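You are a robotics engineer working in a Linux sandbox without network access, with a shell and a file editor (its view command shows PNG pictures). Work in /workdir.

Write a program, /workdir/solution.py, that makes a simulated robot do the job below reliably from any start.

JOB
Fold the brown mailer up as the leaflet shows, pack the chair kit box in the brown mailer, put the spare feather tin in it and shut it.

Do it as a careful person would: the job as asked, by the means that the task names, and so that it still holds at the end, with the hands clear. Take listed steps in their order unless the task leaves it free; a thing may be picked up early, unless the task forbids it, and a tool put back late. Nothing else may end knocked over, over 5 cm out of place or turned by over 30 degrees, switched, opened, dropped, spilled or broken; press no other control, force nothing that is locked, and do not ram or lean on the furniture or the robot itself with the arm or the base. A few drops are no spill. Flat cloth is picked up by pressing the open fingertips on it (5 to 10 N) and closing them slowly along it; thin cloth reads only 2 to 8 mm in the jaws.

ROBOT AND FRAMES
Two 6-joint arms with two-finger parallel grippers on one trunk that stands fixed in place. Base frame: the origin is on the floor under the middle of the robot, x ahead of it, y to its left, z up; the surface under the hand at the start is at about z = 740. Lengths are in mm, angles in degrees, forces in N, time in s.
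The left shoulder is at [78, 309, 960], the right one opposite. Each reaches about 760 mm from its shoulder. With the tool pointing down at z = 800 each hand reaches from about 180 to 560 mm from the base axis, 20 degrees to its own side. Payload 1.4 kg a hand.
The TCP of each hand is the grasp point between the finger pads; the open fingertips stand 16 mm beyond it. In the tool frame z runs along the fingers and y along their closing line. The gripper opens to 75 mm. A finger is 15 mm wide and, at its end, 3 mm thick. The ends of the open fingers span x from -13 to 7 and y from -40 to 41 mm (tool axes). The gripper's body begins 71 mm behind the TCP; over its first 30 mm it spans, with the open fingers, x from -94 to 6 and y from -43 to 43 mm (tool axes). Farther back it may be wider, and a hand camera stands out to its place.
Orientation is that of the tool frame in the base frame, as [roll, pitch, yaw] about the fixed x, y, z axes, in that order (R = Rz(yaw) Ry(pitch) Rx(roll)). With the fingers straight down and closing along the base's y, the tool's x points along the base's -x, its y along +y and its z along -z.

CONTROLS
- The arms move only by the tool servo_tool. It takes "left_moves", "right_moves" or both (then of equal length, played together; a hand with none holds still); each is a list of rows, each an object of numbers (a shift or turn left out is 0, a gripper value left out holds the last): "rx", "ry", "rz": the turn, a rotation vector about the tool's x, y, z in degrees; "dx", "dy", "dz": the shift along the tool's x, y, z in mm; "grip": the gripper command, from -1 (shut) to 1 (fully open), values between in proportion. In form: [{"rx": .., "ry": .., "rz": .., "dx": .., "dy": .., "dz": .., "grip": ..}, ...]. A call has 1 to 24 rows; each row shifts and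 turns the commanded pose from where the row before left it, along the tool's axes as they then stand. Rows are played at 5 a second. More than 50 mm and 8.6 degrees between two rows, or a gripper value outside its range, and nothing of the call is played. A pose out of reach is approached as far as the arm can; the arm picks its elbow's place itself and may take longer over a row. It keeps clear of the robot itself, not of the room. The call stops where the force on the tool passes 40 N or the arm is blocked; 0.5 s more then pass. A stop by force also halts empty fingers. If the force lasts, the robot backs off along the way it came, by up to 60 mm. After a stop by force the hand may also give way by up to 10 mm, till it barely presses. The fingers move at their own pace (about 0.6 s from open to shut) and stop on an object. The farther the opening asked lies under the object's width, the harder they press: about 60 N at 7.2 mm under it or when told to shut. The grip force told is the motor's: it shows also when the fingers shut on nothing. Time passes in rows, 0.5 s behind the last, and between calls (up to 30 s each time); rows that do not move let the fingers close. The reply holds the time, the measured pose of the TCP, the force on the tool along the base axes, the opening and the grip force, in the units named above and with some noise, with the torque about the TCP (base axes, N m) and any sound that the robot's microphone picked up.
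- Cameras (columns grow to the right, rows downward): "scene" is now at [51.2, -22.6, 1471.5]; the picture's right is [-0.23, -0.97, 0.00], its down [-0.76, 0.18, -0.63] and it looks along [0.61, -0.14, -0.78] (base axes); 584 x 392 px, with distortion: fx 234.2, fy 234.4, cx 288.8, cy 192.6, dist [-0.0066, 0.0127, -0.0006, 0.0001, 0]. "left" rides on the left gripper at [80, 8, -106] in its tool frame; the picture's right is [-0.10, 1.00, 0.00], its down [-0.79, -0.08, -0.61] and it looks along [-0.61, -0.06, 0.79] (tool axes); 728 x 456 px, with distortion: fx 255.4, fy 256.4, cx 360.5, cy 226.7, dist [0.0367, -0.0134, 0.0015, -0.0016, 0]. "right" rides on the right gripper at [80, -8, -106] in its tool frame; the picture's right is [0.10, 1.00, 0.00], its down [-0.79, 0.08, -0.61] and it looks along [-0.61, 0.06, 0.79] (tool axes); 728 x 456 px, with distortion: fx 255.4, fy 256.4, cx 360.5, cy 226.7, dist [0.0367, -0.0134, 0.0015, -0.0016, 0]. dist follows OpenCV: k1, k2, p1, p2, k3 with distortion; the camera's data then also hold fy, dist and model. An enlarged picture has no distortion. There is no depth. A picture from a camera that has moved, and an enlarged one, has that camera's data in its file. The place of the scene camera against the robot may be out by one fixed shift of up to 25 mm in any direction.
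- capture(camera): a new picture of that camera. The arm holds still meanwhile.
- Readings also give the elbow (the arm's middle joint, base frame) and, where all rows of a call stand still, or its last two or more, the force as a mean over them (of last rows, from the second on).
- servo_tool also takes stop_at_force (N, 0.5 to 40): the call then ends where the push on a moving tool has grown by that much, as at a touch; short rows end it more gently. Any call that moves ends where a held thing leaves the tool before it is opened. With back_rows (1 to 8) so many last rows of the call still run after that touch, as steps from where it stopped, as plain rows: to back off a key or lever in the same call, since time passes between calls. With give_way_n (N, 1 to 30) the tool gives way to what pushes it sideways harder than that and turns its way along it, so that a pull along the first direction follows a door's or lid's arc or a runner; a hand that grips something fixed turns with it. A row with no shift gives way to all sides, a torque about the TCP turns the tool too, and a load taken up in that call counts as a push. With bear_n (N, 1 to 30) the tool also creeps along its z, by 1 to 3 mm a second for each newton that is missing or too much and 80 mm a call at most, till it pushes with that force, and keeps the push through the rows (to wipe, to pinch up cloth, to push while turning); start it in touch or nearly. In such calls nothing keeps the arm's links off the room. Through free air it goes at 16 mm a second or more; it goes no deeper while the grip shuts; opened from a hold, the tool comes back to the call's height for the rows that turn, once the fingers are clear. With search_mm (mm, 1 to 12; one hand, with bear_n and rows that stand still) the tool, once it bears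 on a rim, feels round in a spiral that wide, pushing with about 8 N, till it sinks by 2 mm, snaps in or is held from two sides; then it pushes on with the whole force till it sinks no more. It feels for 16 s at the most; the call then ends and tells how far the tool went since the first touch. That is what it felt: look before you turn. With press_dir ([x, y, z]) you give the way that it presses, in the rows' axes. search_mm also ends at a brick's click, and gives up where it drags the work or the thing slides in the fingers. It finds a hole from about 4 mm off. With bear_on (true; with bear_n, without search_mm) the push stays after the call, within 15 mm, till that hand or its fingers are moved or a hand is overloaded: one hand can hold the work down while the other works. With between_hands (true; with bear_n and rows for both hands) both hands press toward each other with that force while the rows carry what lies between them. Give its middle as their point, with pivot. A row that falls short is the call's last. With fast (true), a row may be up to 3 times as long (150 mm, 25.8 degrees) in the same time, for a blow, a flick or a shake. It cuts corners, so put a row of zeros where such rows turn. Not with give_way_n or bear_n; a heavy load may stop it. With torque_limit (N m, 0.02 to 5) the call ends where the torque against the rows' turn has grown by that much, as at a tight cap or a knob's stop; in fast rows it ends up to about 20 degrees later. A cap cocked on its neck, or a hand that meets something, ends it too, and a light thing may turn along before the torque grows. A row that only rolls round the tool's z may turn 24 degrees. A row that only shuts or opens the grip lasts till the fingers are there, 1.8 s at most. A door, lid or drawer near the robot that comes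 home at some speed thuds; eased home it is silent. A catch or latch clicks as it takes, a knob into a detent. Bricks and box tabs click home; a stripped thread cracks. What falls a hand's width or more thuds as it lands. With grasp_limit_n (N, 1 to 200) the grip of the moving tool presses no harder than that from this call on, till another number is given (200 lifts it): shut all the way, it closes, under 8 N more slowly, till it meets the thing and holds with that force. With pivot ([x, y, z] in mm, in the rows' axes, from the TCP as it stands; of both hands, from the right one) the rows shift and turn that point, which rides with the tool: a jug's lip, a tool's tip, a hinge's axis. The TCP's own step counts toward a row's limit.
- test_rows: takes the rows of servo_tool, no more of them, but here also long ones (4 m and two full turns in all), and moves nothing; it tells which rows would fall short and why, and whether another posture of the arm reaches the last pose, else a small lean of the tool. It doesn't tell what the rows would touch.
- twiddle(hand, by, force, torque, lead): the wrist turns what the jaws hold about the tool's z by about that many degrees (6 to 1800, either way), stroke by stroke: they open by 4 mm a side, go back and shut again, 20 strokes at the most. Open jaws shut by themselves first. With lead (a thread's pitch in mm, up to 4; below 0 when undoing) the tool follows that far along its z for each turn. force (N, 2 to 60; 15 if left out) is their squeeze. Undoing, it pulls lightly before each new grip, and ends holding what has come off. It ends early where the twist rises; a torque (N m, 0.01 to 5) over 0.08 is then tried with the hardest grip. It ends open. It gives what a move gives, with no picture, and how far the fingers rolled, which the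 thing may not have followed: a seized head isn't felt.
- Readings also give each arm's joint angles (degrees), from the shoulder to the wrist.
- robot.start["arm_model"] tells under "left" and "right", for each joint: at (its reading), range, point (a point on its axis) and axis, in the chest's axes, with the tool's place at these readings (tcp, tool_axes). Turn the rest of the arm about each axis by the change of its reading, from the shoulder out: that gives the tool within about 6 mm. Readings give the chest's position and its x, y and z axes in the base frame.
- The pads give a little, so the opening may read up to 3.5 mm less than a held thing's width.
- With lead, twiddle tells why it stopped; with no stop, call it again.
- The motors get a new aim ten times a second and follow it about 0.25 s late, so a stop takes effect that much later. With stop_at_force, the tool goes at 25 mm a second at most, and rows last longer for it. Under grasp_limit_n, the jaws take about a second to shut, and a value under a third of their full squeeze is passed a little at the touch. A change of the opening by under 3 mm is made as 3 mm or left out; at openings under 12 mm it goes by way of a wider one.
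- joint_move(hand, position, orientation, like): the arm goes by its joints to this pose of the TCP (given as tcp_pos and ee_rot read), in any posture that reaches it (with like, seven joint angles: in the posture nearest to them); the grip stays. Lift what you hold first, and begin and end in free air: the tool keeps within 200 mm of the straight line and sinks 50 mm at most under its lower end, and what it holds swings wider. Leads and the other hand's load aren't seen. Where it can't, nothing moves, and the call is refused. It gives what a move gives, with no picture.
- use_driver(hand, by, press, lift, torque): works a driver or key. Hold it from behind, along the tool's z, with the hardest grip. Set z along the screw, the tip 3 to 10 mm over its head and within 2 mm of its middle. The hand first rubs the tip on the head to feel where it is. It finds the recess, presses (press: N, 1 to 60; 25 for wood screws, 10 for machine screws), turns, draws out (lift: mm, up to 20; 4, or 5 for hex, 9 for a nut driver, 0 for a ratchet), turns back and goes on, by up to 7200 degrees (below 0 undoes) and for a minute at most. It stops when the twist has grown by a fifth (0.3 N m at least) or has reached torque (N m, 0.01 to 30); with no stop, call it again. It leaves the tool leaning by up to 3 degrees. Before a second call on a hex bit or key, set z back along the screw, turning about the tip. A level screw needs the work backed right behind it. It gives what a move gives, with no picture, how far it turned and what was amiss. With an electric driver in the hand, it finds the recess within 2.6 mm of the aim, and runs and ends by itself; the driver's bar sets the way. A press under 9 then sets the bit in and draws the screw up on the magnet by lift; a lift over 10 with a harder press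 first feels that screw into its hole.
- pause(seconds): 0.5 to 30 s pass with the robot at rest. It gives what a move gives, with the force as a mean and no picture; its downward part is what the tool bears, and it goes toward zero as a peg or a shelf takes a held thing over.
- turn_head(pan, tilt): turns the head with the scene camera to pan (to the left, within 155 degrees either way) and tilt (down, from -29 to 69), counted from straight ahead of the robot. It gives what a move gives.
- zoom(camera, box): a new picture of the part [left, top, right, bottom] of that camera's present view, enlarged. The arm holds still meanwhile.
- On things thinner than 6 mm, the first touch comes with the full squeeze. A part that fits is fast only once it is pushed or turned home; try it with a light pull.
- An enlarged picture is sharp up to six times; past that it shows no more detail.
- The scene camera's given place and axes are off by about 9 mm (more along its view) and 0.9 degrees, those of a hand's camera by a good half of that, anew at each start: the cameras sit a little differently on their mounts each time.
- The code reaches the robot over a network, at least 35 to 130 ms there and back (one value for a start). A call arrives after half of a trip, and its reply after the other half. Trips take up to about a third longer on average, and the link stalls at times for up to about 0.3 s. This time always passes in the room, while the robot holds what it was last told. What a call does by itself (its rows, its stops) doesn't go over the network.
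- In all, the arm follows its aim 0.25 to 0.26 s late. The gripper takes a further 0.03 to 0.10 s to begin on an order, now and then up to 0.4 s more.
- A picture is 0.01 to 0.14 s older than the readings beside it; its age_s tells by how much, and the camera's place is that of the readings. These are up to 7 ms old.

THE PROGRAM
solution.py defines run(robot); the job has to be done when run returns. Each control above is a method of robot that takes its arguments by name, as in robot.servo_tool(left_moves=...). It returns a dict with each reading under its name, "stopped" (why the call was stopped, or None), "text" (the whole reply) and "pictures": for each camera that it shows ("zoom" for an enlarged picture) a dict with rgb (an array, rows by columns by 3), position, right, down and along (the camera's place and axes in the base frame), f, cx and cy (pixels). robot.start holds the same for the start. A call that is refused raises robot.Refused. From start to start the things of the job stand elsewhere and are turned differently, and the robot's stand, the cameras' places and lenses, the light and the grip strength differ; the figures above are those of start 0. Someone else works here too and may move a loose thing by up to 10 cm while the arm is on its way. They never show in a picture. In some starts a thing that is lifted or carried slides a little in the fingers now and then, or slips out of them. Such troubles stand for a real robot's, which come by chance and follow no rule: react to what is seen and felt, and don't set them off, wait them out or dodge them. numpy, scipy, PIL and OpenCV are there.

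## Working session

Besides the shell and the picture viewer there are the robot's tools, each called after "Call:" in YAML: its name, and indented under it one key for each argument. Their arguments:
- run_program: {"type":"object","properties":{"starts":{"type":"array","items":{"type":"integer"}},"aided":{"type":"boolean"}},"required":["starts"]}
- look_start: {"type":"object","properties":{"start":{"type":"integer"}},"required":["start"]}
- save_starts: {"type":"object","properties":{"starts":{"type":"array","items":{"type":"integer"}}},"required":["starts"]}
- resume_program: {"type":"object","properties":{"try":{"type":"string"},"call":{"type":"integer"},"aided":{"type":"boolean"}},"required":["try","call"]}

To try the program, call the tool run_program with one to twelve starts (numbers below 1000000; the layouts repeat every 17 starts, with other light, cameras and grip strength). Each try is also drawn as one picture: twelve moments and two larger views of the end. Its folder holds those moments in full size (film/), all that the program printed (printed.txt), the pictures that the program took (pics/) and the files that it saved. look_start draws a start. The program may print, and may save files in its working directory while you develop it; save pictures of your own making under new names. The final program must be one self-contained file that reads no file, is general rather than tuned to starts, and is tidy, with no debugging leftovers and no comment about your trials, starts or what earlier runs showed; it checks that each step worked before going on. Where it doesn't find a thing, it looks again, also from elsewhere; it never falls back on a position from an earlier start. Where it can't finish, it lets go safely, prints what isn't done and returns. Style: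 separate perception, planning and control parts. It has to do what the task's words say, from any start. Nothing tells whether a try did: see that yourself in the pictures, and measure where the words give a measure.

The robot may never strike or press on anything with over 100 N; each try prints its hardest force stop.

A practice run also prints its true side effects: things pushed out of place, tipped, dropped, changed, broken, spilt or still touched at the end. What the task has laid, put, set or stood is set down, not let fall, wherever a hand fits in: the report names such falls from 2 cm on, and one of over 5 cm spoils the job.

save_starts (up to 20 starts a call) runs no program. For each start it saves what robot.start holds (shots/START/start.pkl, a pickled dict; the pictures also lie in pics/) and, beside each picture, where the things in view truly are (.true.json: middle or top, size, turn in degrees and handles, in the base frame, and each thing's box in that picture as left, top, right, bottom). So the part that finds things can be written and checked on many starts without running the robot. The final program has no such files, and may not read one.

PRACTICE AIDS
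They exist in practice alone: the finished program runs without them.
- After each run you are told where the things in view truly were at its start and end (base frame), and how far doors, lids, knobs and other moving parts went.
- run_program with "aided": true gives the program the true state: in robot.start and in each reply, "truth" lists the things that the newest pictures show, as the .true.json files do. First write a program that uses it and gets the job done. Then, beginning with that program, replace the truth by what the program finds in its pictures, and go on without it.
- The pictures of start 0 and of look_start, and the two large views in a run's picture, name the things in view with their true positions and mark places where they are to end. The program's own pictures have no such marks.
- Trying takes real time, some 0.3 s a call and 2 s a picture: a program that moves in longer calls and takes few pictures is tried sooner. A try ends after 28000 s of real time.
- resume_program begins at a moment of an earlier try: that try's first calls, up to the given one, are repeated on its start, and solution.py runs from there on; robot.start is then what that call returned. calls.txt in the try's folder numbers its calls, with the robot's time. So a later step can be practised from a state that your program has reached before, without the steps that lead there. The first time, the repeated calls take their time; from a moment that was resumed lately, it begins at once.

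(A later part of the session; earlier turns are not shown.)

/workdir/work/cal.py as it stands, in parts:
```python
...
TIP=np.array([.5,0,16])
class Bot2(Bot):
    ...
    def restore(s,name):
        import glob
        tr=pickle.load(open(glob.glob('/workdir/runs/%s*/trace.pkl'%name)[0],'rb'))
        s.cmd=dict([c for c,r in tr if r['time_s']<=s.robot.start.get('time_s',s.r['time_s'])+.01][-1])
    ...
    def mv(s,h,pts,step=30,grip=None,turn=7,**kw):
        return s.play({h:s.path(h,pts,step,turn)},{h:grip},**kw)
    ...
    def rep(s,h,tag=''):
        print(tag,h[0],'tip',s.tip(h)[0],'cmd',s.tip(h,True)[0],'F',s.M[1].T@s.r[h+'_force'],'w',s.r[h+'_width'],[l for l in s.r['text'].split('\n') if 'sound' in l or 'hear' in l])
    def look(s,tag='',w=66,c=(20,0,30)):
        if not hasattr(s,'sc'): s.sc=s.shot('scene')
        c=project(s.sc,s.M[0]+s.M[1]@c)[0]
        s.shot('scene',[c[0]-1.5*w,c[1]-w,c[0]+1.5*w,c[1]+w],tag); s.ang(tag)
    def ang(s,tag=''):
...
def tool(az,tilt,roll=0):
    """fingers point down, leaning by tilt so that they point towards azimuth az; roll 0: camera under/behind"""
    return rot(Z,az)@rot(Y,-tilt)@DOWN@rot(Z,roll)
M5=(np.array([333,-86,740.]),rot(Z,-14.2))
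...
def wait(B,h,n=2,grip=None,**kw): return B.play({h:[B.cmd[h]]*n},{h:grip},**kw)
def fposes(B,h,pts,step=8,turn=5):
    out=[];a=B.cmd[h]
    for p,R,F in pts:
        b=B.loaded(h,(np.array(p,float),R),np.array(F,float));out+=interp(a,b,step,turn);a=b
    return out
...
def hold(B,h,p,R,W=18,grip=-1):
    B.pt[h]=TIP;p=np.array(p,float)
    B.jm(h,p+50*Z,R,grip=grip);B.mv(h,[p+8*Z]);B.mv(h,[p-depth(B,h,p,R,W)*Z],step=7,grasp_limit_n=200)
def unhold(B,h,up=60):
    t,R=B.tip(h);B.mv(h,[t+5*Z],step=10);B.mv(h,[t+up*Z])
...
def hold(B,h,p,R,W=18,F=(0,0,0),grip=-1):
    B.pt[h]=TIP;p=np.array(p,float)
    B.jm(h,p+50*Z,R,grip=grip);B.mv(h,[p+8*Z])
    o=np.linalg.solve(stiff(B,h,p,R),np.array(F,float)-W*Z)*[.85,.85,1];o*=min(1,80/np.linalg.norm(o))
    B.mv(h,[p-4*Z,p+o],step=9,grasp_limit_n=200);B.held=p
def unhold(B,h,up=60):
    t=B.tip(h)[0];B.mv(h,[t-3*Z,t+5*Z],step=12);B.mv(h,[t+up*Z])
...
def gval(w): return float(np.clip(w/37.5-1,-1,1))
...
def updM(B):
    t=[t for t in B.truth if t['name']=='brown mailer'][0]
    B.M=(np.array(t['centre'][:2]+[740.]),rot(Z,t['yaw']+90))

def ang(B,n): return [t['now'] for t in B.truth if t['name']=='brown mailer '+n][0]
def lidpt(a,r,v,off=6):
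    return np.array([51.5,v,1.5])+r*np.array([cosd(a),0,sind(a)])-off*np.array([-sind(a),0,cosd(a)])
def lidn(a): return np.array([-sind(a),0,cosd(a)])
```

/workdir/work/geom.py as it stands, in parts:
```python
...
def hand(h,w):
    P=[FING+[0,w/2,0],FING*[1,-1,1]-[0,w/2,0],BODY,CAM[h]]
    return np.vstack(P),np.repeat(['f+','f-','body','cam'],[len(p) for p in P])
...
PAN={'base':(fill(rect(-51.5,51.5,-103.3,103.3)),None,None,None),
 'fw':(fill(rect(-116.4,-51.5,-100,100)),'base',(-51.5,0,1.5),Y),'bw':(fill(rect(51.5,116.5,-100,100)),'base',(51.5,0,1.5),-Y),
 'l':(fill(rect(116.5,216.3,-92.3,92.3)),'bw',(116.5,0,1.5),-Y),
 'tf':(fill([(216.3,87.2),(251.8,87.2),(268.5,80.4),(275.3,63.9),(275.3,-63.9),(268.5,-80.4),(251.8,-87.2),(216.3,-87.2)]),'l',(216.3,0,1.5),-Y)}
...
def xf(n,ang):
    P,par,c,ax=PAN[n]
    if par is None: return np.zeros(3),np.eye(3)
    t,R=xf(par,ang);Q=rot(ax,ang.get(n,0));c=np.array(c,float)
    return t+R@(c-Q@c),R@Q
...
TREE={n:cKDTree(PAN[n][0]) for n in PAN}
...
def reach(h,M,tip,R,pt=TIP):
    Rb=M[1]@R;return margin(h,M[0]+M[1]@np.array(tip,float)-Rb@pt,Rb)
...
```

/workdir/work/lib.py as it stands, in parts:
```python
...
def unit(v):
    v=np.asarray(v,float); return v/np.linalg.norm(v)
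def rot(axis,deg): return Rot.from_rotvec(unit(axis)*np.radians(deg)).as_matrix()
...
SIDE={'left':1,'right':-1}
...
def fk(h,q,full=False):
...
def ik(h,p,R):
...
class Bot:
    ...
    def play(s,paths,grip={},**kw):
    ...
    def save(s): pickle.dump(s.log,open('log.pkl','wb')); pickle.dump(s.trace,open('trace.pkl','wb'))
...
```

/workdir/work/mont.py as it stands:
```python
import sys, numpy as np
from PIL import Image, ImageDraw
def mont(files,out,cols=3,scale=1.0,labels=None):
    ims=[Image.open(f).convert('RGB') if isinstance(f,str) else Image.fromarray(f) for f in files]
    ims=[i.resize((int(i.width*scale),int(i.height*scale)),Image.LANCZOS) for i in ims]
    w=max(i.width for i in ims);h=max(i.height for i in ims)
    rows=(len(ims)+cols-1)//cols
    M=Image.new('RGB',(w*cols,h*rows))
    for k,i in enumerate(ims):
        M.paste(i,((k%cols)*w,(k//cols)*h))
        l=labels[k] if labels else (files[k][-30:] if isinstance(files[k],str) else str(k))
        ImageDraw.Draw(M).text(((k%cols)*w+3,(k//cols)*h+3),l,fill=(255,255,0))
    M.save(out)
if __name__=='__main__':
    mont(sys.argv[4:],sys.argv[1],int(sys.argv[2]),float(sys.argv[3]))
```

View /workdir/work/m2.png

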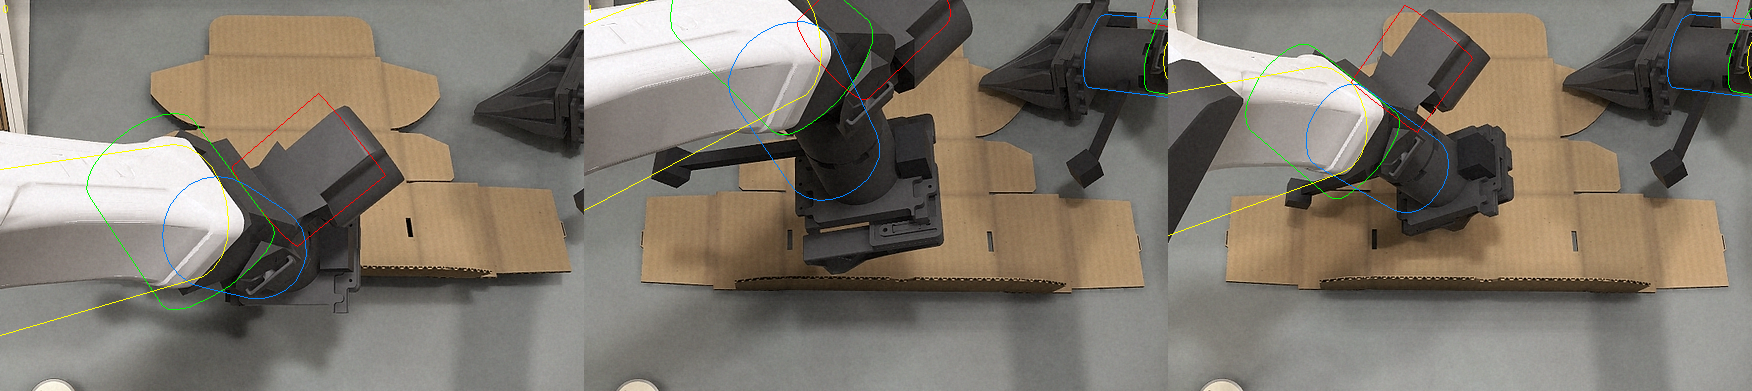

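```bash
cd /workdir; cat >> work/geom.py <<'E'
def cyl(a,b,r):
    d=unit(b-a);e=unit(np.cross(d,[.3,.5,.81]));f=np.cross(d,e);t=np.linspace(0,6.28,28)[:,None];ring=e*np.cos(t)+f*np.sin(t)
    return np.vstack([c+r*ring for c in np.linspace(a,b,int(np.linalg.norm(b-a)/7)+2)]+[c+k*r*ring for c in(a,b) for k in(.25,.5,.75)])
def arm(h,M,tip,R,pt=TIP):
    Rb=M[1]@R;q=ik(h,M[0]+M[1]@np.array(tip,float)-Rb@pt,Rb)
    if q is None or np.isnan(q).any(): return {}
    p,R,P,A=fk(h,q,True);a5=A[4]*SIDE[h]
    d=dict(j5=cyl(P[4]+25*a5,P[4]+97*a5,32),j4=cyl(P[3]-38*A[3],P[3]+38*A[3],36),j6=cyl(P[4]-25*R[:,2],P[4]+75*R[:,2],34),fore=cyl(P[2],P[3],38))
    return {k:(v-M[0])@M[1] for k,v in d.items()}
def parts(h,M,tip,R,w=0,pt=TIP):
    P,L=hand(h,w);k=(L!='body')|(P[:,2]>-103);P,L=P[k],L[k];P=(P-pt)@R.T+tip
    return dict({l:P[L==l] for l in set(L)},**arm(h,M,tip,R,pt))
def check(h,M,tip,R,ang,w=0,pt=TIP,lim=5,other=None):
    D=parts(h,M,np.array(tip,float),R,w,pt);o=['r%.0f'%reach(h,M,tip,R,pt)]
    A=np.vstack(list(D.values()));B=A@M[1].T+M[0];o.append('p%.0f'%np.hypot(np.maximum(B[:,0]-150,0),np.maximum(np.abs(B[:,2]-895)-12,0))[B[:,2]<930].min())
    for n in PAN:
        t,Q=xf(n,ang)
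        for l,P in D.items():
            d=TREE[n].query((P-t)@Q,distance_upper_bound=lim+1.5)[0]-1.5
            if d.min()<lim:o.append('%s/%s %.0f'%(n,l,d.min())+('@%.0f'%(-(P[d.argmin()]-tip)@R[:,2]) if l[1] in '+-' else ''))
    for l,P in D.items():
        if l[1] not in '+-' and P[:,2].min()<lim+3:o.append('table/%s %.0f'%(l,P[:,2].min()))
    if other is not None:o.append('other %.0f'%cKDTree(np.vstack(list(other.values()))).query(A)[0].min())
    return ' '.join(o)
import warnings;warnings.simplefilter('ignore')
E
cat > work/t.py <<'E'
from geom import *
for x0,y0 in((378,-134),(335,-200)):
  M=(np.array([x0,y0,740.]),rot(Z,-4))
  for tip,R in (([0,15,3],tool(-90,30)),([0,15,3],tool(0,33)),([-10,30,3],tool(-90,40)),([-37,30,3],tool(-90,30)),([-37,40,3],tool(-90,45))):
    for a in (70,80,90): print(tip,a,check('left',M,tip,R,dict(bw=a,fw=78),w=33 if tip[0]<-30 else 0,lim=12).replace('base/f+ -0@0','').replace('base/f- -0@0',''))
E
cd work; python3 t.py; cd ..
cat > work/e1.py <<'E'
def run(robot):
    B=Bot2(robot,M5);B.restore('049');h='right';B.M=(np.array([389,-132,740.]),rot(Z,-4));L='left';Rl=tool(-90,20);u=-62.9
    Rr=tool(62,60,90);B.mv(h,[([142,-165,25],Rr)])
    Q=rot(Y,-20);c=np.array([-51.5,0,0]);B.mv(L,[(c+Q@([u,45,32]-c)+85*Z+14*X,Q@Rl)],step=14,turn=4)
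    B.mv(h,[[145,-160,10],[172,-105,10]],step=15);B.look('rod')
    B.mv(L,[([u,45,36],Rl)],step=12,turn=4);wait(B,L,3,gval(55));B.mv(L,[[u,60,110]]);B.look('set');updM(B)
    hold(B,L,[-8,30,3],tool(-90,40),W=20);B.rep(L,'hold');B.look('held');updM(B);B.save()
    for grp in ([(14,120,-95,62,66,1.5),(25,122,-85,66,72,2),(40,125,-80,70,76,2)],[(55,125,-75,72,76,2),(70,125,-72,72,72,2),(86,125,-70,72,68,2)]):
        B.play({h:fposes(B,h,[(lidpt(a,r,v),tool(az,tl,90),F*lidn(a)) for a,r,v,az,tl,F in grp],12)});B.rep(h);B.look(grp[-1][0])
    B.mv(h,[lidpt(60,125,-75),lidpt(35,125,-80)]);B.look('back');B.save()
E
bash work/mk.sh
```

```text
[0, 15, 3] 70 r62 p184 base/f- -0@-0 base/f+ -0@-0
[0, 15, 3] 80 r62 p184 base/f- -0@-0 base/f+ -0@-0 tf/j5 -1
[0, 15, 3] 90 r62 p184 base/f- -0@-0 base/f+ -0@-0 bw/body 8 l/body 7 l/j5 7 tf/j5 -1
[0, 15, 3] 70 r61 p96 base/f- -1@2 base/f+ -1@0
[0, 15, 3] 80 r61 p96 base/f- -1@2 base/f+ -1@0
[0, 15, 3] 90 r61 p96 base/f- -1@2 base/f+ -1@0 l/f- 7@65 l/f+ 7@65
[-10, 30, 3] 70 r59 p177  base/f+ -1@2 fw/body 10
[-10, 30, 3] 80 r59 p177  base/f+ -1@2 fw/body 10 tf/j5 8
[-10, 30, 3] 90 r59 p177  base/f+ -1@2 fw/body 10 l/j5 7 tf/j5 -1
[-37, 30, 3] 70 r68 p148 base/f- 1@-0  fw/f- -1@65 fw/body 4
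[-37, 30, 3] 80 r68 p148 base/f- 1@-0  fw/f- -1@65 fw/body 4
[-37, 30, 3] 90 r68 p148 base/f- 1@-0  fw/f- -1@65 fw/body 4 tf/j5 1
[-37, 40, 3] 70 r56 p144 base/f- 1@0  fw/f- -1@48 fw/body -0 lfe/f- -1@81 lfe/body 0 liw/cam 9 table/cam 12
[-37, 40, 3] 80 r56 p144 base/f- 1@0  fw/f- -1@48 fw/body -0 lfe/f- -1@81 lfe/body 0 liw/cam 9 table/cam 12
[-37, 40, 3] 90 r56 p144 base/f- 1@0  fw/f- -1@48 fw/body -0 tf/j5 4 lfe/f- -1@81 lfe/body 0 liw/cam 9 table/cam 12
[0, 15, 3] 70 r57 p141 base/f- -0@-0 base/f+ -0@-0
[0, 15, 3] 80 r57 p141 base/f- -0@-0 base/f+ -0@-0 tf/j5 7
[0, 15, 3] 90 r57 p141 base/f- -0@-0 base/f+ -0@-0 bw/body 8 l/body 7 l/j5 11 tf/j5 -1
[0, 15, 3] 70 r45 p65 base/f- -1@2 base/f+ -1@0
[0, 15, 3] 80 r45 p65 base/f- -1@2 base/f+ -1@0
[0, 15, 3] 90 r45 p65 base/f- -1@2 base/f+ -1@0 l/f- 7@65 l/f+ 7@65
[-10, 30, 3] 70 r64 p134  base/f+ -1@2 fw/body 10
[-10, 30, 3] 80 r64 p134  base/f+ -1@2 fw/body 10
[-10, 30, 3] 90 r64 p134  base/f+ -1@2 fw/body 10 tf/j5 -1
[-37, 30, 3] 70 r65 p105 base/f- 1@-0  fw/f- -1@65 fw/body 4
[-37, 30, 3] 80 r65 p105 base/f- 1@-0  fw/f- -1@65 fw/body 4
[-37, 30, 3] 90 r65 p105 base/f- 1@-0  fw/f- -1@65 fw/body 4 tf/j5 10
[-37, 40, 3] 70 r62 p94 base/f- 1@0  fw/f- -1@48 fw/body -0 lfe/f- -1@81 lfe/body 0 liw/cam 9 table/cam 12
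[-37, 40, 3] 80 r62 p94 base/f- 1@0  fw/f- -1@48 fw/body -0 lfe/f- -1@81 lfe/body 0 liw/cam 9 table/cam 12
[-37, 40, 3] 90 r62 p94 base/f- 1@0  fw/f- -1@48 fw/body -0 lfe/f- -1@81 lfe/body 0 liw/cam 9 table/cam 12
```

Call:
resume_program:
  try: "049_start5"
  call: 107
  aided: true

```text
start 5: the program ran to its end; ended at 172 s after 19 calls; force stops 0; side effects: mailer is still touched; picture: runs/050_start5/film.png
truly, at the start (base frame, mm): brown mailer middle [333.0, -86.0, 741.0], turned -104.0 degrees; chair kit box middle [415.0, 236.0, 751.0], turned 153.0 degrees; brown mailer inside top [337.0, -87.0, 743.0], turned -104.0 degrees; spare feather tin middle [224.0, 109.0, 749.0], turned 68.0 degrees; brown mailer front wall middle [252.0, -66.0, 741.0], turned to 0.0 degrees (shut 90.0, open 0.0); brown mailer back wall middle [415.0, -107.0, 741.0], turned to -0.0 degrees (shut 90.0, open 0.0); brown mailer left inner wall middle [384.0, 114.0, 741.0], turned to -0.0 degrees (shut 90.0, open 0.0); brown mailer right outer wall middle [300.0, -218.0, 741.0], turned to -0.0 degrees (shut 90.0, open 0.0); brown mailer right front ear middle [223.0, -185.0, 741.0], turned to -0.0 degrees (shut 90.0, open 0.0); brown mailer right back ear middle [383.0, -225.0, 741.0], turned to 0.0 degrees (shut 90.0, open 0.0); brown mailer left wall top middle [375.0, 81.0, 741.0], turned to -0.0 degrees (shut 90.0, open 0.0); brown mailer right wall top middle [291.0, -253.0, 741.0], turned to -0.0 degrees (shut 90.0, open 0.0); brown mailer left outer wall middle [366.0, 46.0, 741.0], turned to -0.0 degrees (shut 90.0, open 0.0); brown mailer left front ear middle [283.0, 53.0, 741.0], turned to -0.0 degrees (shut 90.0, open 0.0); brown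 mailer left back ear middle [443.0, 13.0, 741.0], turned to 0.0 degrees (shut 90.0, open 0.0); brown mailer lid middle [495.0, -127.0, 741.0], turned to -0.0 degrees (shut 90.0, open 0.0)
truly, at the end (base frame, mm): brown mailer middle [395.0, -117.0, 741.0], turned -86.0 degrees; chair kit box middle [415.0, 236.0, 751.0], turned 153.0 degrees; brown mailer inside top [399.0, -117.0, 743.0], turned -86.0 degrees; spare feather tin middle [224.0, 109.0, 749.0], turned 68.0 degrees; brown mailer right lid wing middle [569.0, -216.0, 756.0], turned to 36.2 degrees (shut 90.0, open 0.0); brown mailer front wall middle [335.0, -122.0, 773.0], turned to 74.9 degrees (shut 90.0, open 0.0); brown mailer back wall middle [479.0, -111.0, 742.0], turned to 0.0 degrees (shut 90.0, open 0.0); brown mailer right back ear middle [486.0, -234.0, 742.0], turned to 0.2 degrees (shut 90.0, open 0.0); brown mailer left outer wall middle [385.0, 18.0, 742.0], turned to 0.2 degrees (shut 90.0, open 0.0); brown mailer left front ear middle [326.0, 1.0, 771.0], turned to -1.3 degrees (shut 90.0, open 0.0); brown mailer left back ear middle [468.0, 11.0, 742.0], turned to 0.3 degrees (shut 90.0, open 0.0); brown mailer lid middle [561.0, -105.0, 742.0], turned to -0.0 degrees (shut 90.0, open 0.0); brown mailer left wall top middle [382.0, 54.0, 742.0], turned to 0.2 degrees (shut 90.0, open 0.0); brown mailer right front ear middle [344.0, -244.0, 771.0], turned to -1.3 degrees (shut 90.0, open 0.0); brown mailer right outer wall middle [405.0, -253.0, 742.0], turned to 0.1 degrees (shut 90.0, open 0.0); brown mailer tuck flap middle [640.0, -99.0, 742.0], turned to -0.0 degrees (shut 90.0, open 0.0)
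truly, parts that move: brown mailer front wall turns from 90 (shut) to 0 (open) degrees: 0 at the start, 0 to 133.1 on the way, 74.9 at the end; brown mailer back wall turns from 90 (shut) to 0 (open) degrees: -0 at the start, -0 to 6.3 on the way, 0 at the end; brown mailer left inner wall turns from 90 (shut) to 0 (open) degrees: -0 at the start, -0.1 to -0 on the way, -0 at the end; brown mailer right outer wall turns from 90 (shut) to 0 (open) degrees: -0 at the start, -2.1 to 0.8 on the way, 0.1 at the end; brown mailer right front ear turns from 90 (shut) to 0 (open) degrees: -0 at the start, -1.4 to -0 on the way, -1.3 at the end; brown mailer right back ear turns from 90 (shut) to 0 (open) degrees: 0 at the start, 0 to 0.3 on the way, 0.2 at the end; brown mailer left wall top turns from 90 (shut) to 0 (open) degrees: -0 at the start, -0.1 to 0.2 on the way, 0.2 at the end; brown mailer right wall top turns from 90 (shut) to 0 (open) degrees: -0 at the start, -0.4 to -0 on the way, -0.1 at the end
rod M[394.0, -120.0, 804.0] -91.0 t13 rlwg=1 fw=57 lfe=-1 l=0 row=-2 bw=0
set M[389.0, -121.0, 749.0] -90.0 t4 rlwg=3 fw=75 lfe=-1 l=0 low=2 bw=1
hold l tip [ 3.2 10.9  3.5] cmd [-36.5  64.8 -63.2] F [ 1.7 -0.8 11.3] w 0.0 []
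held M[390.0, -121.0, 741.0] -90.0 t0 rlwg=13 fw=75 bw=6 low=1 lfe=-1 l=1 rfe=-1
 r tip [150.8 -78.2  79.2] cmd [149.5 -78.5  82.8] F [ 5.2 -2.  -3.7] w 0.0 []
40 M[395.0, -117.0, 741.0] -86.0 t0 fw=75 rlwg=36 lfe=-1 rfe=-1
 r tip [ 61.4 -68.  122.1] cmd [ 61.  -67.8 124.8] F [-1.8  1.6  0. ] w 0.0 []
86 M[395.0, -117.0, 741.0] -86.0 t0 fw=75 lfe=-1 rfe=-1 rlwg=36
back M[395.0, -117.0, 741.0] -86.0 t0 rlwg=36 fw=75 lfe=-1 rfe=-1
```

```bash
cd /workdir; d=$(ls -d runs/*/ | tail -1); python3 work/mont.py work/m1.png 3 0.8 $d/pics/*zoom.png; tail -1 $d/calls.txt
```

```text
126 171.9 s zoom
```

View /workdir/work/m1.png

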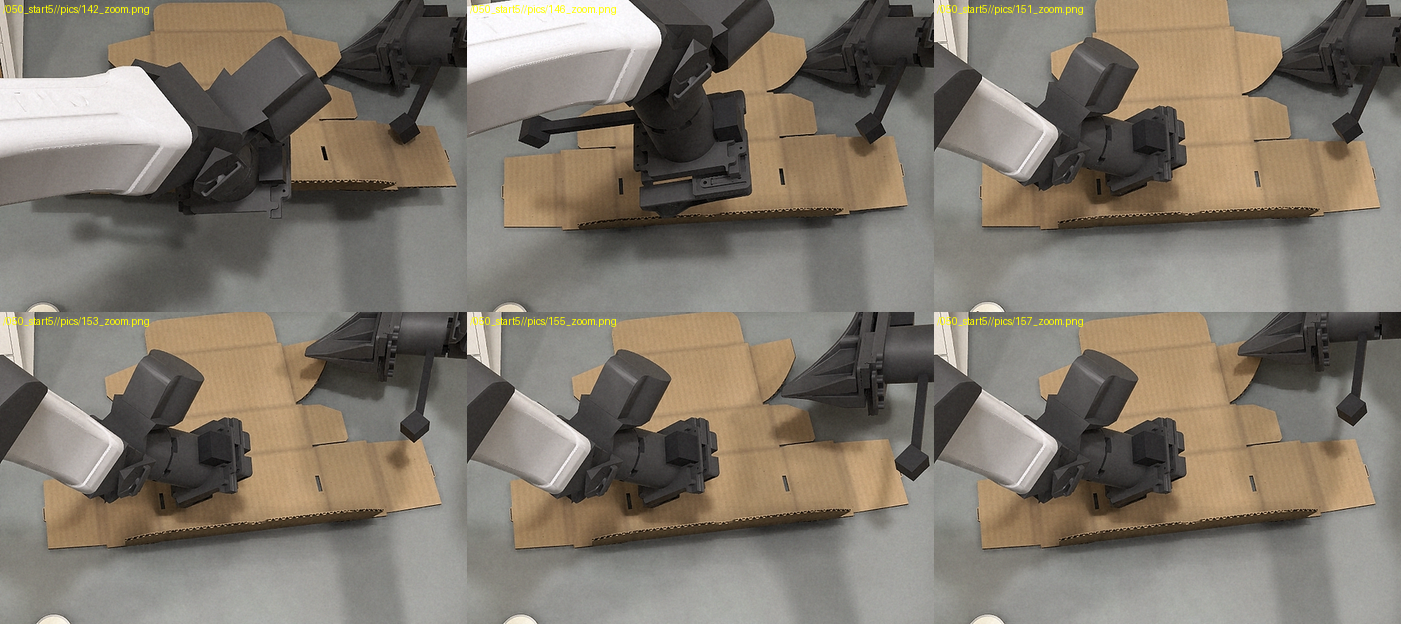

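```bash
cd /workdir
cat >> work/cal.py <<'E'
def rod(a,r,v,s,az,tl,F,off=0):
    R=tool(az,tl,90);n=lidn(a);t=(2.5+s*.25)*abs(R[:,1]@n)+6*abs(R[:,0]@n)
    return lidpt(a,r,v,1.5+t+off)+s*R[:,2],R,F*n
ROD=[(14,190,-87,45,64,68,1),(30,190,-87,45,66,74,1.4),(50,190,-87,45,68,76,1.4),(65,190,-87,45,68,74,1.4),(80,188,-87,45,70,70,1.4),(95,185,-87,45,72,64,1.4),(108,180,-85,35,80,56,1.5),(120,165,-65,5,88,50,1.7),(132,135,-58,0,88,46,2),(144,110,-55,0,88,42,2.5),(156,90,-55,0,88,38,3)]
E
bash work/mk.sh; cat > work/t.py <<'E'
from geom import *
for x0,y0 in((340,-134),(335,-200)):
  M=(np.array([x0,y0,740.]),rot(Z,0))
  for k in ROD:
    tip,R,F=rod(*k);print(k[0],tip,check('right',M,tip,R,dict(bw=k[0],fw=75),lim=3,other=parts('left',M,np.array([0,158,3]),tool(-90,28,-90)) if k[0]>81 else parts('left',M,np.array([-18,20,3]),tool(-90,24))))
  print(check('left',M,[-18,20,3],tool(-90,24),dict(bw=80,fw=75)))
  for a in(110,130,150):print(check('left',M,[0,158,3],tool(-90,28,-90),dict(bw=a,fw=75)))
E
cd work; python3 t.py
```

```text
14 [257.7 -49.5  16.4] r27 p255 tf/f+ -1@48 other 116
30 [241.1 -47.5  71.2] r21 p278 tf/f+ -1@50 other 103
50 [200.2 -46.5 127.6] r18 p239 tf/f+ -1@51 other 85
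65 [157.8 -46.9 156.7] r19 p196 tf/f+ -1@51 other 65
80 [106.2 -47.3 169.9] r21 p149 tf/f+ -1@51 tf/f- 0@48 other 59
95 [ 58.  -48.5 167. ] r25 p124 tf/f+ 3@48 tf/f- 2@42 other 217
108 [ 11.4 -56.4 156.5] r32 p176 l/f- 2@6 tf/f- 1@34 other 222
120 [-23.8 -61.2 145.3] r38 p157 l/f+ 0@-0 l/f- -0@-0 tf/f+ 1@-0 tf/f- 0@2 other 224
132 [-33.5 -58.  106.6] r42 p43 l/f+ 2@-0 l/f- 0@0 other 216
144 [-33.7 -55.   71.3] r45 p42 l/f+ 2@-0 l/f- 1@0 other 214
156 [-28.5 -55.   43. ] r45 p48 l/f+ 2@-0 l/f- 0@0 other 214
r64 p129 base/f+ -0@-0 base/f- -0@-0
r63 p82 low/f+ -1@0 low/f- 0@0
r63 p82 low/f+ -1@0 low/f- 0@0
r63 p82 low/f+ -1@0 low/f- 0@0
14 [257.7 -49.5  16.4] r23 p261 tf/f+ -1@48 other 103
30 [241.1 -47.5  71.2] r17 p277 tf/f+ -1@50 other 103
50 [200.2 -46.5 127.6] r13 p234 tf/f+ -1@51 other 85
65 [157.8 -46.9 156.7] r15 p191 tf/f+ -1@51 other 64
80 [106.2 -47.3 169.9] r18 p144 tf/f+ -1@51 tf/f- 0@48 other 62
95 [ 58.  -48.5 167. ] r24 p119 tf/f+ 3@48 tf/f- 2@42 other 212
108 [ 11.4 -56.4 156.5] r28 p171 l/f- 2@6 tf/f- 1@34 other 222
120 [-23.8 -61.2 145.3] r24 p152 l/f+ 0@-0 l/f- -0@-0 tf/f+ 1@-0 tf/f- 0@2 other 224
132 [-33.5 -58.  106.6] r35 p38 l/f+ 2@-0 l/f- 0@0 other 216
144 [-33.7 -55.   71.3] r45 p37 l/f+ 2@-0 l/f- 1@0 other 214
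156 [-28.5 -55.   43. ] r49 p43 l/f+ 2@-0 l/f- 0@0 other 214
r53 p124 base/f+ -0@-0 base/f- -0@-0
r67 p77 low/f+ -1@0 low/f- 0@0
r67 p77 low/f+ -1@0 low/f- 0@0
r67 p77 low/f+ -1@0 low/f- 0@0
```

```bash
cd /workdir; cat > work/e1.py <<'E'
def run(robot):
    B=Bot2(robot,M5);B.restore('049');h='right';B.M=(np.array([389,-132,740.]),rot(Z,-4));L='left';Rl=tool(-90,20);u=-62.9
    B.mv(h,[[150,-230,60]])
    B.mv(L,[[u,45,50]]);B.M=(np.array([342,-140,740.]),rot(Z,0));B.mv(L,[([u,45,50],Rl)],step=15)
    Q=rot(Y,-20);c=np.array([-51.5,0,0]);B.mv(L,[(c+Q@([u,45,32]-c)+112*Z+8*X,Q@Rl)],step=14,turn=4)
    tip,R,F=rod(*ROD[0]);tip[2]=16;z=unit(R[:,2]*[1,1,0])
    B.mv(h,[(tip-90*z+25*Z,R),tip-70*z]);B.look('lifted');B.mv(h,[tip],step=15);B.look('rod')
    B.mv(L,[([u,45,36],Rl)],step=12,turn=4);wait(B,L,3,gval(55));B.mv(L,[[u,60,110]]);B.look('set');updM(B)
    hold(B,L,[-18,20,3],tool(-90,22),W=20);B.rep(L,'hold');B.look('held');updM(B);B.save()
    for grp in (ROD[:3],ROD[3:5]):
        B.play({h:fposes(B,h,[rod(*k) for k in grp],14)});B.rep(h);B.look(grp[-1][0])
    B.play({h:fposes(B,h,[rod(*k[:-1],0) for k in ROD[3:1:-1]+[(36,)+ROD[1][1:]]],20)});B.look('back');B.save()
    unhold(B,L,90);B.look('free');updM(B);B.mv(L,[[0,158,100]]);hold(B,L,[0,158,3],tool(-90,24,-90),W=22);B.rep(L,'hold');B.save()
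    for grp in (ROD[2:5],ROD[5:8],ROD[8:]):
        B.play({h:fposes(B,h,[rod(*k) for k in grp],14)});B.rep(h);B.look(grp[-1][0])
    B.play({h:fposes(B,h,[rod(*k[:-1],0) for k in ROD[:3:-1]+[(62,)+ROD[3][1:]]],25)});t,R=B.tip(h);B.mv(h,[t-90*R[:,2]]);B.look('back');B.save()
E
bash work/mk.sh
```

```text
(no output)
```

Call:
resume_program:
  try: "049_start5"
  call: 107
  aided: true

```text
start 5: the program ran to its end; ended at 204 s after 39 calls; force stops 0; side effects: mailer left side is still touched; picture: runs/051_start5/film.png
truly, at the start (base frame, mm): brown mailer middle [333.0, -86.0, 741.0], turned -104.0 degrees; chair kit box middle [415.0, 236.0, 751.0], turned 153.0 degrees; brown mailer inside top [337.0, -87.0, 743.0], turned -104.0 degrees; spare feather tin middle [224.0, 109.0, 749.0], turned 68.0 degrees; brown mailer front wall middle [252.0, -66.0, 741.0], turned to 0.0 degrees (shut 90.0, open 0.0); brown mailer back wall middle [415.0, -107.0, 741.0], turned to -0.0 degrees (shut 90.0, open 0.0); brown mailer left inner wall middle [384.0, 114.0, 741.0], turned to -0.0 degrees (shut 90.0, open 0.0); brown mailer right outer wall middle [300.0, -218.0, 741.0], turned to -0.0 degrees (shut 90.0, open 0.0); brown mailer right front ear middle [223.0, -185.0, 741.0], turned to -0.0 degrees (shut 90.0, open 0.0); brown mailer right back ear middle [383.0, -225.0, 741.0], turned to 0.0 degrees (shut 90.0, open 0.0); brown mailer left wall top middle [375.0, 81.0, 741.0], turned to -0.0 degrees (shut 90.0, open 0.0); brown mailer right wall top middle [291.0, -253.0, 741.0], turned to -0.0 degrees (shut 90.0, open 0.0); brown mailer left outer wall middle [366.0, 46.0, 741.0], turned to -0.0 degrees (shut 90.0, open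 0.0); brown mailer left front ear middle [283.0, 53.0, 741.0], turned to -0.0 degrees (shut 90.0, open 0.0); brown mailer left back ear middle [443.0, 13.0, 741.0], turned to 0.0 degrees (shut 90.0, open 0.0); brown mailer lid middle [495.0, -127.0, 741.0], turned to -0.0 degrees (shut 90.0, open 0.0)
truly, at the end (base frame, mm): brown mailer middle [330.0, -142.0, 741.0], turned -90.0 degrees; chair kit box middle [415.0, 236.0, 751.0], turned 153.0 degrees; brown mailer inside top [334.0, -142.0, 743.0], turned -90.0 degrees; spare feather tin middle [224.0, 109.0, 749.0], turned 68.0 degrees; brown mailer left wall top middle [329.0, 30.0, 741.0], turned to 1.3 degrees (shut 90.0, open 0.0); brown mailer left outer wall middle [329.0, -6.0, 741.0], turned to -0.1 degrees (shut 90.0, open 0.0); brown mailer left inner wall middle [329.0, 65.0, 742.0], turned to -0.0 degrees (shut 90.0, open 0.0); brown mailer left front ear middle [269.0, -19.0, 771.0], turned to -1.3 degrees (shut 90.0, open 0.0); brown mailer left back ear middle [412.0, -19.0, 742.0], turned to 0.3 degrees (shut 90.0, open 0.0); brown mailer left lid wing middle [495.0, -25.0, 742.0], turned to 0.1 degrees (shut 90.0, open 0.0); brown mailer front wall middle [270.0, -142.0, 773.0], turned to 75.2 degrees (shut 90.0, open 0.0); brown mailer right lid wing middle [496.0, -257.0, 742.0], turned to 0.2 degrees (shut 90.0, open 0.0); brown mailer right back ear middle [412.0, -264.0, 742.0], turned to 0.2 degrees (shut 90.0, open 0.0); brown mailer back wall middle [414.0, -141.0, 741.0], turned to -0.0 degrees (shut 90.0, open 0.0); brown mailer right outer wall middle [330.0, -278.0, 742.0], turned to 0.1 degrees (shut 90.0, open 0.0); brown mailer right wall top middle [330.0, -314.0, 742.0],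 turned to -0.1 degrees (shut 90.0, open 0.0)
truly, parts that move: brown mailer front wall turns from 90 (shut) to 0 (open) degrees: 0 at the start, 0 to 89.5 on the way, 75.2 at the end; brown mailer back wall turns from 90 (shut) to 0 (open) degrees: -0 at the start, -0 to 2 on the way, -0 at the end; brown mailer left inner wall turns from 90 (shut) to 0 (open) degrees: -0 at the start, -0.1 to -0 on the way, -0 at the end; brown mailer right outer wall turns from 90 (shut) to 0 (open) degrees: -0 at the start, -0 to 0.1 on the way, 0.1 at the end; brown mailer right front ear turns from 90 (shut) to 0 (open) degrees: -0 at the start, -1.3 to -0 on the way, -1.3 at the end; brown mailer right back ear turns from 90 (shut) to 0 (open) degrees: 0 at the start, 0 to 0.3 on the way, 0.2 at the end; brown mailer left wall top turns from 90 (shut) to 0 (open) degrees: -0 at the start, -0.1 to 1.3 on the way, 1.3 at the end; brown mailer right wall top turns from 90 (shut) to 0 (open) degrees: -0 at the start, -0.1 to -0 on the way, -0.1 at the end
lifted M[335.0, -137.0, 826.0] -90.0 t19 fw=53 lfe=-1 l=1 rfe=-1
rod M[335.0, -137.0, 826.0] -90.0 t19 fw=53 lfe=-1 l=1 rfe=-1
set M[329.0, -141.0, 742.0] -90.0 t0 lfe=-1 fw=75 l=0 rfe=-1
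hold l tip [-21.6  20.1   1.3] cmd [-40.4  59.4 -62.9] F [-2.5  5.7 25. ] w 0.0 []
held M[329.0, -141.0, 741.0] -90.0 t0 fw=75 lfe=-1 l=0 rfe=-1
 r tip [198.4 -44.2 127.6] cmd [198.3 -45.2 130.7] F [ 2.5 -1.3  0.2] w 0.0 []
50 M[329.0, -141.0, 741.0] -90.0 t0 fw=75 lfe=-1 l=0 rfe=-1
 r tip [102.8 -43.7 168.5] cmd [103.1 -45.7 170.1] F [ 3.  -0.4 -1.5] w 0.0 []
80 M[329.0, -141.0, 741.0] -90.0 t0 fw=75 lfe=-1 rfe=-1 l=0
back M[329.0, -141.0, 741.0] -90.0 t0 fw=75 lfe=-1 l=0 rfe=-1
free M[329.0, -141.0, 742.0] -90.0 t0 fw=75 lfe=-1 rfe=-1
hold l tip [ -1.4 157.3  -0.1] cmd [-30.8 195.9 -60. ] F [-0.5  7.8 26.8] w 0.0 []
 r tip [103.2 -43.7 169.4] cmd [103.1 -45.7 170.1] F [ 5.8 -3.  -2.5] w 0.0 []
80 M[330.0, -141.0, 741.0] -90.0 t0 lwt=1 lfe=-1 fw=75 rfe=-1
 r tip [-29.6 -60.5 142.3] cmd [-29.6 -61.  143.2] F [ 1.8 -1.4 -2. ] w 0.0 []
120 M[330.0, -141.0, 741.0] -90.0 t0 lwt=1 lfe=-1 rfe=-1 fw=75
 r tip [-38.2 -56.4  37.3] cmd [-37.4 -56.9  38.2] F [-0.5 -1.7  3.1] w 0.0 []
156 M[330.0, -141.0, 741.0] -90.0 t0 lwt=1 rfe=-1 fw=75 lfe=-1
back M[330.0, -142.0, 741.0] -90.0 t0 lwt=1 lfe=-1 fw=75
```

```bash
cd /workdir; d=$(ls -d runs/*/ | tail -1); python3 work/mont.py work/m1.png 4 0.7 $d/pics/*zoom.png; tail -1 $d/calls.txt
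```

```text
146 203.9 s zoom
```

View /workdir/work/m1.png

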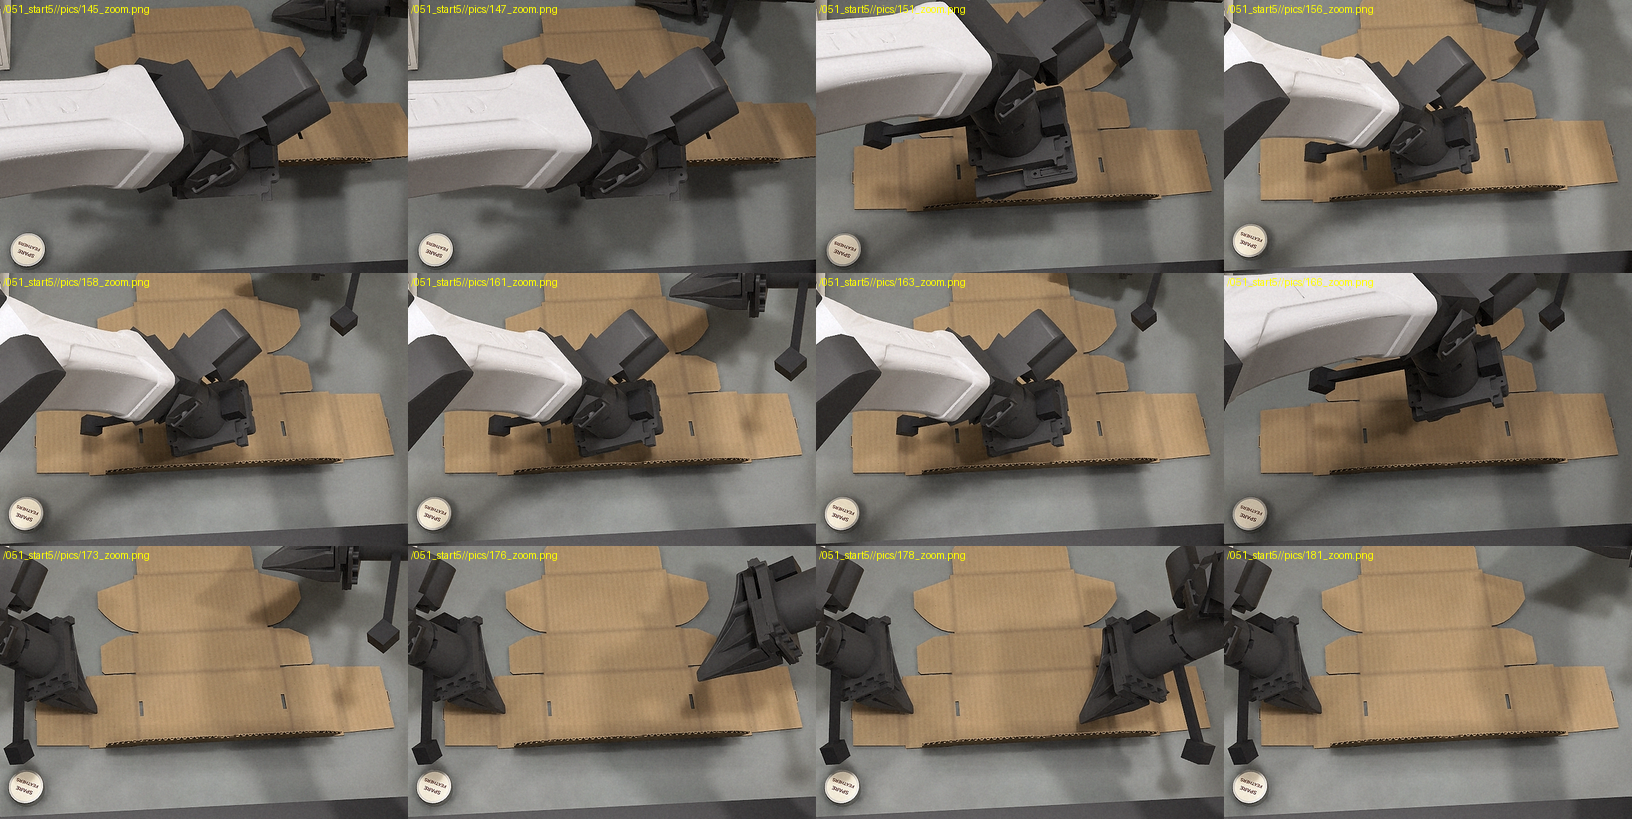

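```bash
cd /workdir; python3 - <<'E'
s=open('work/e1.py').read()
s=s.replace("Q=rot(Y,-20);c=np.array([-51.5,0,0]);B.mv(L,[(c+Q@([u,45,32]-c)+112*Z+8*X,Q@Rl)]","Q=rot(X,-17)@rot(Y,-12);c=np.array([-51.5,45,0]);B.mv(L,[(c+Q@([u,45,32]-c)+70*Z+8*X,Q@Rl)]")
s=s.replace("B.mv(L,[([u,45,36],Rl)],step=12,turn=4)","B.mv(L,[([u+6,45,36],Rl)],step=12,turn=4)")
s=s.replace("B.look('held');updM(B);B.save()","B.look('held');updM(B);B.save()\n    if ang(B,'back wall')<4: return")
open('work/e1.py','w').write(s)
E
bash work/mk.sh; cat > work/z.sh <<'E'
cd /workdir; d=$(ls -d runs/*/ | tail -1); python3 work/mont.py work/m1.png ${1:-4} ${2:-0.7} $d/pics/*${3:-zoom}.png; tail -1 $d/calls.txt
E
```

```text
(no output)
```

Call:
resume_program:
  try: "049_start5"
  call: 107
  aided: true

```text
start 5: the program ran to its end; ended at 202 s after 39 calls; force stops 0; side effects: mailer left side is still touched; picture: runs/052_start5/film.png
truly, at the start (base frame, mm): brown mailer middle [333.0, -86.0, 741.0], turned -104.0 degrees; chair kit box middle [415.0, 236.0, 751.0], turned 153.0 degrees; brown mailer inside top [337.0, -87.0, 743.0], turned -104.0 degrees; spare feather tin middle [224.0, 109.0, 749.0], turned 68.0 degrees; brown mailer front wall middle [252.0, -66.0, 741.0], turned to 0.0 degrees (shut 90.0, open 0.0); brown mailer back wall middle [415.0, -107.0, 741.0], turned to -0.0 degrees (shut 90.0, open 0.0); brown mailer left inner wall middle [384.0, 114.0, 741.0], turned to -0.0 degrees (shut 90.0, open 0.0); brown mailer right outer wall middle [300.0, -218.0, 741.0], turned to -0.0 degrees (shut 90.0, open 0.0); brown mailer right front ear middle [223.0, -185.0, 741.0], turned to -0.0 degrees (shut 90.0, open 0.0); brown mailer right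 back ear middle [383.0, -225.0, 741.0], turned to 0.0 degrees (shut 90.0, open 0.0); brown mailer left wall top middle [375.0, 81.0, 741.0], turned to -0.0 degrees (shut 90.0, open 0.0); brown mailer right wall top middle [291.0, -253.0, 741.0], turned to -0.0 degrees (shut 90.0, open 0.0); brown mailer left outer wall middle [366.0, 46.0, 741.0], turned to -0.0 degrees (shut 90.0, open 0.0); brown mailer left front ear middle [283.0, 53.0, 741.0], turned to -0.0 degrees (shut 90.0, open 0.0); brown mailer left back ear middle [443.0, 13.0, 741.0], turned to 0.0 degrees (shut 90.0, open 0.0); brown mailer lid middle [495.0, -127.0, 741.0], turned to -0.0 degrees (shut 90.0, open 0.0)
truly, at the end (base frame, mm): brown mailer middle [339.0, -145.0, 741.0], turned -90.0 degrees; chair kit box middle [415.0, 236.0, 751.0], turned 153.0 degrees; brown mailer inside top [343.0, -145.0, 743.0], turned -90.0 degrees; spare feather tin middle [224.0, 109.0, 749.0], turned 68.0 degrees; brown mailer left wall top middle [338.0, 27.0, 741.0], turned to 1.3 degrees (shut 90.0, open 0.0); brown mailer left outer wall middle [338.0, -9.0, 741.0], turned to -0.1 degrees (shut 90.0, open 0.0); brown mailer left inner wall middle [338.0, 62.0, 742.0], turned to 0.5 degrees (shut 90.0, open 0.0); brown mailer left back ear middle [400.0, -22.0, 771.0], turned to -1.1 degrees (shut 90.0, open 0.0); brown mailer left front ear middle [278.0, -23.0, 771.0], turned to -1.2 degrees (shut 90.0, open 0.0); brown mailer right lid wing middle [423.0, -260.0, 852.0], turned to 14.0 degrees (shut 90.0, open 0.0); brown mailer tuck flap middle [452.0, -144.0, 925.0], turned to 1.1 degrees (shut 90.0, open 0.0); brown mailer left lid wing middle [427.0, -29.0, 850.0], turned to 0.9 degrees (shut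 90.0, open 0.0); brown mailer lid middle [428.0, -145.0, 850.0], turned to 1.3 degrees (shut 90.0, open 0.0); brown mailer right back ear middle [402.0, -267.0, 771.0], turned to -1.1 degrees (shut 90.0, open 0.0); brown mailer front wall middle [279.0, -145.0, 773.0], turned to 74.7 degrees (shut 90.0, open 0.0); brown mailer back wall middle [401.0, -145.0, 772.0], turned to 70.2 degrees (shut 90.0, open 0.0)
truly, parts that move: brown mailer front wall turns from 90 (shut) to 0 (open) degrees: 0 at the start, 0 to 106.2 on the way, 74.7 at the end; brown mailer back wall turns from 90 (shut) to 0 (open) degrees: -0 at the start, -0 to 139.8 on the way, 70.2 at the end; brown mailer left inner wall turns from 90 (shut) to 0 (open) degrees: -0 at the start, -0 to 0.6 on the way, 0.5 at the end; brown mailer right outer wall turns from 90 (shut) to 0 (open) degrees: -0 at the start, -0 to 0.8 on the way, 0 at the end; brown mailer right front ear turns from 90 (shut) to 0 (open) degrees: -0 at the start, -1.3 to -0 on the way, -1.2 at the end; brown mailer right back ear turns from 90 (shut) to 0 (open) degrees: 0 at the start, -5.8 to 1.2 on the way, -1.1 at the end; brown mailer left wall top turns from 90 (shut) to 0 (open) degrees: -0 at the start, -0.1 to 1.3 on the way, 1.3 at the end; brown mailer right wall top turns from 90 (shut) to 0 (open) degrees: -0 at the start, -0.1 to -0 on the way, -0.1 at the end
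lifted M[336.0, -137.0, 807.0] -89.0 t18 fw=70 lfe=-1 low=2 l=1 lwt=1 bw=1 liw=1 rfe=-1
rod M[336.0, -137.0, 807.0] -89.0 t18 fw=70 lfe=-1 l=1 low=2 lwt=1 bw=1 liw=1 rfe=-1 llwg=2
set M[342.0, -142.0, 765.0] -89.0 t15 fw=75 lfe=-1 rlwg=4 l=1 low=2 lwt=1 bw=1 rbe=-1 liw=1 rfe=-1 llwg=1
hold l tip [-18.   18.5   1.4] cmd [-40.1  58.7 -63.4] F [-1.9  5.  24.3] w 0.0 []
held M[347.0, -142.0, 741.0] -88.0 t0 fw=75 tf=0 rlwg=14 lfe=-1 bw=9 l=7 lwt=1 rfe=-1 row=1 rbe=1 liw=0
 r tip [203.  -52.9 119.9] cmd [198.5 -45.2 131. ] F [ 9.  -4.5 -6.3] w 0.0 []
50 M[348.0, -142.0, 741.0] -87.0 t0 fw=75 tf=1 rlwg=14 bw=40 l=11 lfe=-1 lwt=1 rfe=-1 rbe=1 row=1 liw=0
 r tip [108.3 -49.9 166.6] cmd [103.3 -45.7 170.1] F [ 5.6 -4.  -0.7] w 0.0 []
80 M[349.0, -142.0, 741.0] -87.0 t0 fw=75 tf=1 rlwg=14 bw=74 l=9 lfe=-1 lwt=1 rfe=-1 rbe=1 llwg=1 row=1
back M[349.0, -142.0, 741.0] -87.0 t0 fw=75 tf=1 rlwg=14 bw=35 lfe=-1 l=2 lwt=1 rfe=-1 row=1 rbe=1 liw=0
free M[348.0, -142.0, 741.0] -87.0 t0 tf=1 fw=75 rlwg=14 l=2 lfe=-1 bw=35 rfe=-1 rbe=1 lwt=1 row=1 llwg=1
hold l tip [ -2.6 157.2  -0.3] cmd [-29.7 196.7 -60.4] F [ 2.1  9.8 25.7] w 0.0 []
 r tip [106.7 -46.9 167.8] cmd [103.3 -45.8 170.1] F [ 1.1  0.8 -2.4] w 0.0 []
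80 M[347.0, -141.0, 746.0] -87.0 t3 lwt=1 low=3 liw=0 lbe=-1 rlwg=14 lfe=-1 tf=1 l=7 llwg=1 rbe=1 bw=74 fw=75
 r tip [-24.6 -60.  143.4] cmd [-29.4 -61.  143.1] F [ 6.5 -2.2 -1.4] w 0.0 []
120 M[340.0, -144.0, 741.0] -89.0 t0 lwt=1 liw=0 lbe=-1 rlwg=14 lfe=-1 tf=1 l=6 llwg=1 rfe=-1 rbe=1 fw=75 bw=114
 r tip [-17.  -48.4  53.5] cmd [-37.2 -56.6  37.7] F [ 3.1 -1.9  7.1] w 0.0 []
156 M[340.0, -144.0, 741.0] -89.0 t0 lwt=1 liw=0 lbe=-6 l=9 rlwg=14 lfe=-1 bw=140 llwg=1 fw=75 rbe=-6 rfe=-1
back M[339.0, -145.0, 741.0] -90.0 t0 lwt=1 liw=0 lbe=-1 lfe=-1 rlwg=14 tf=1 llwg=1 l=1 rbe=-1 fw=75 bw=70
```

```bash
bash /workdir/work/z.sh
```

```text
146 202.4 s zoom
```

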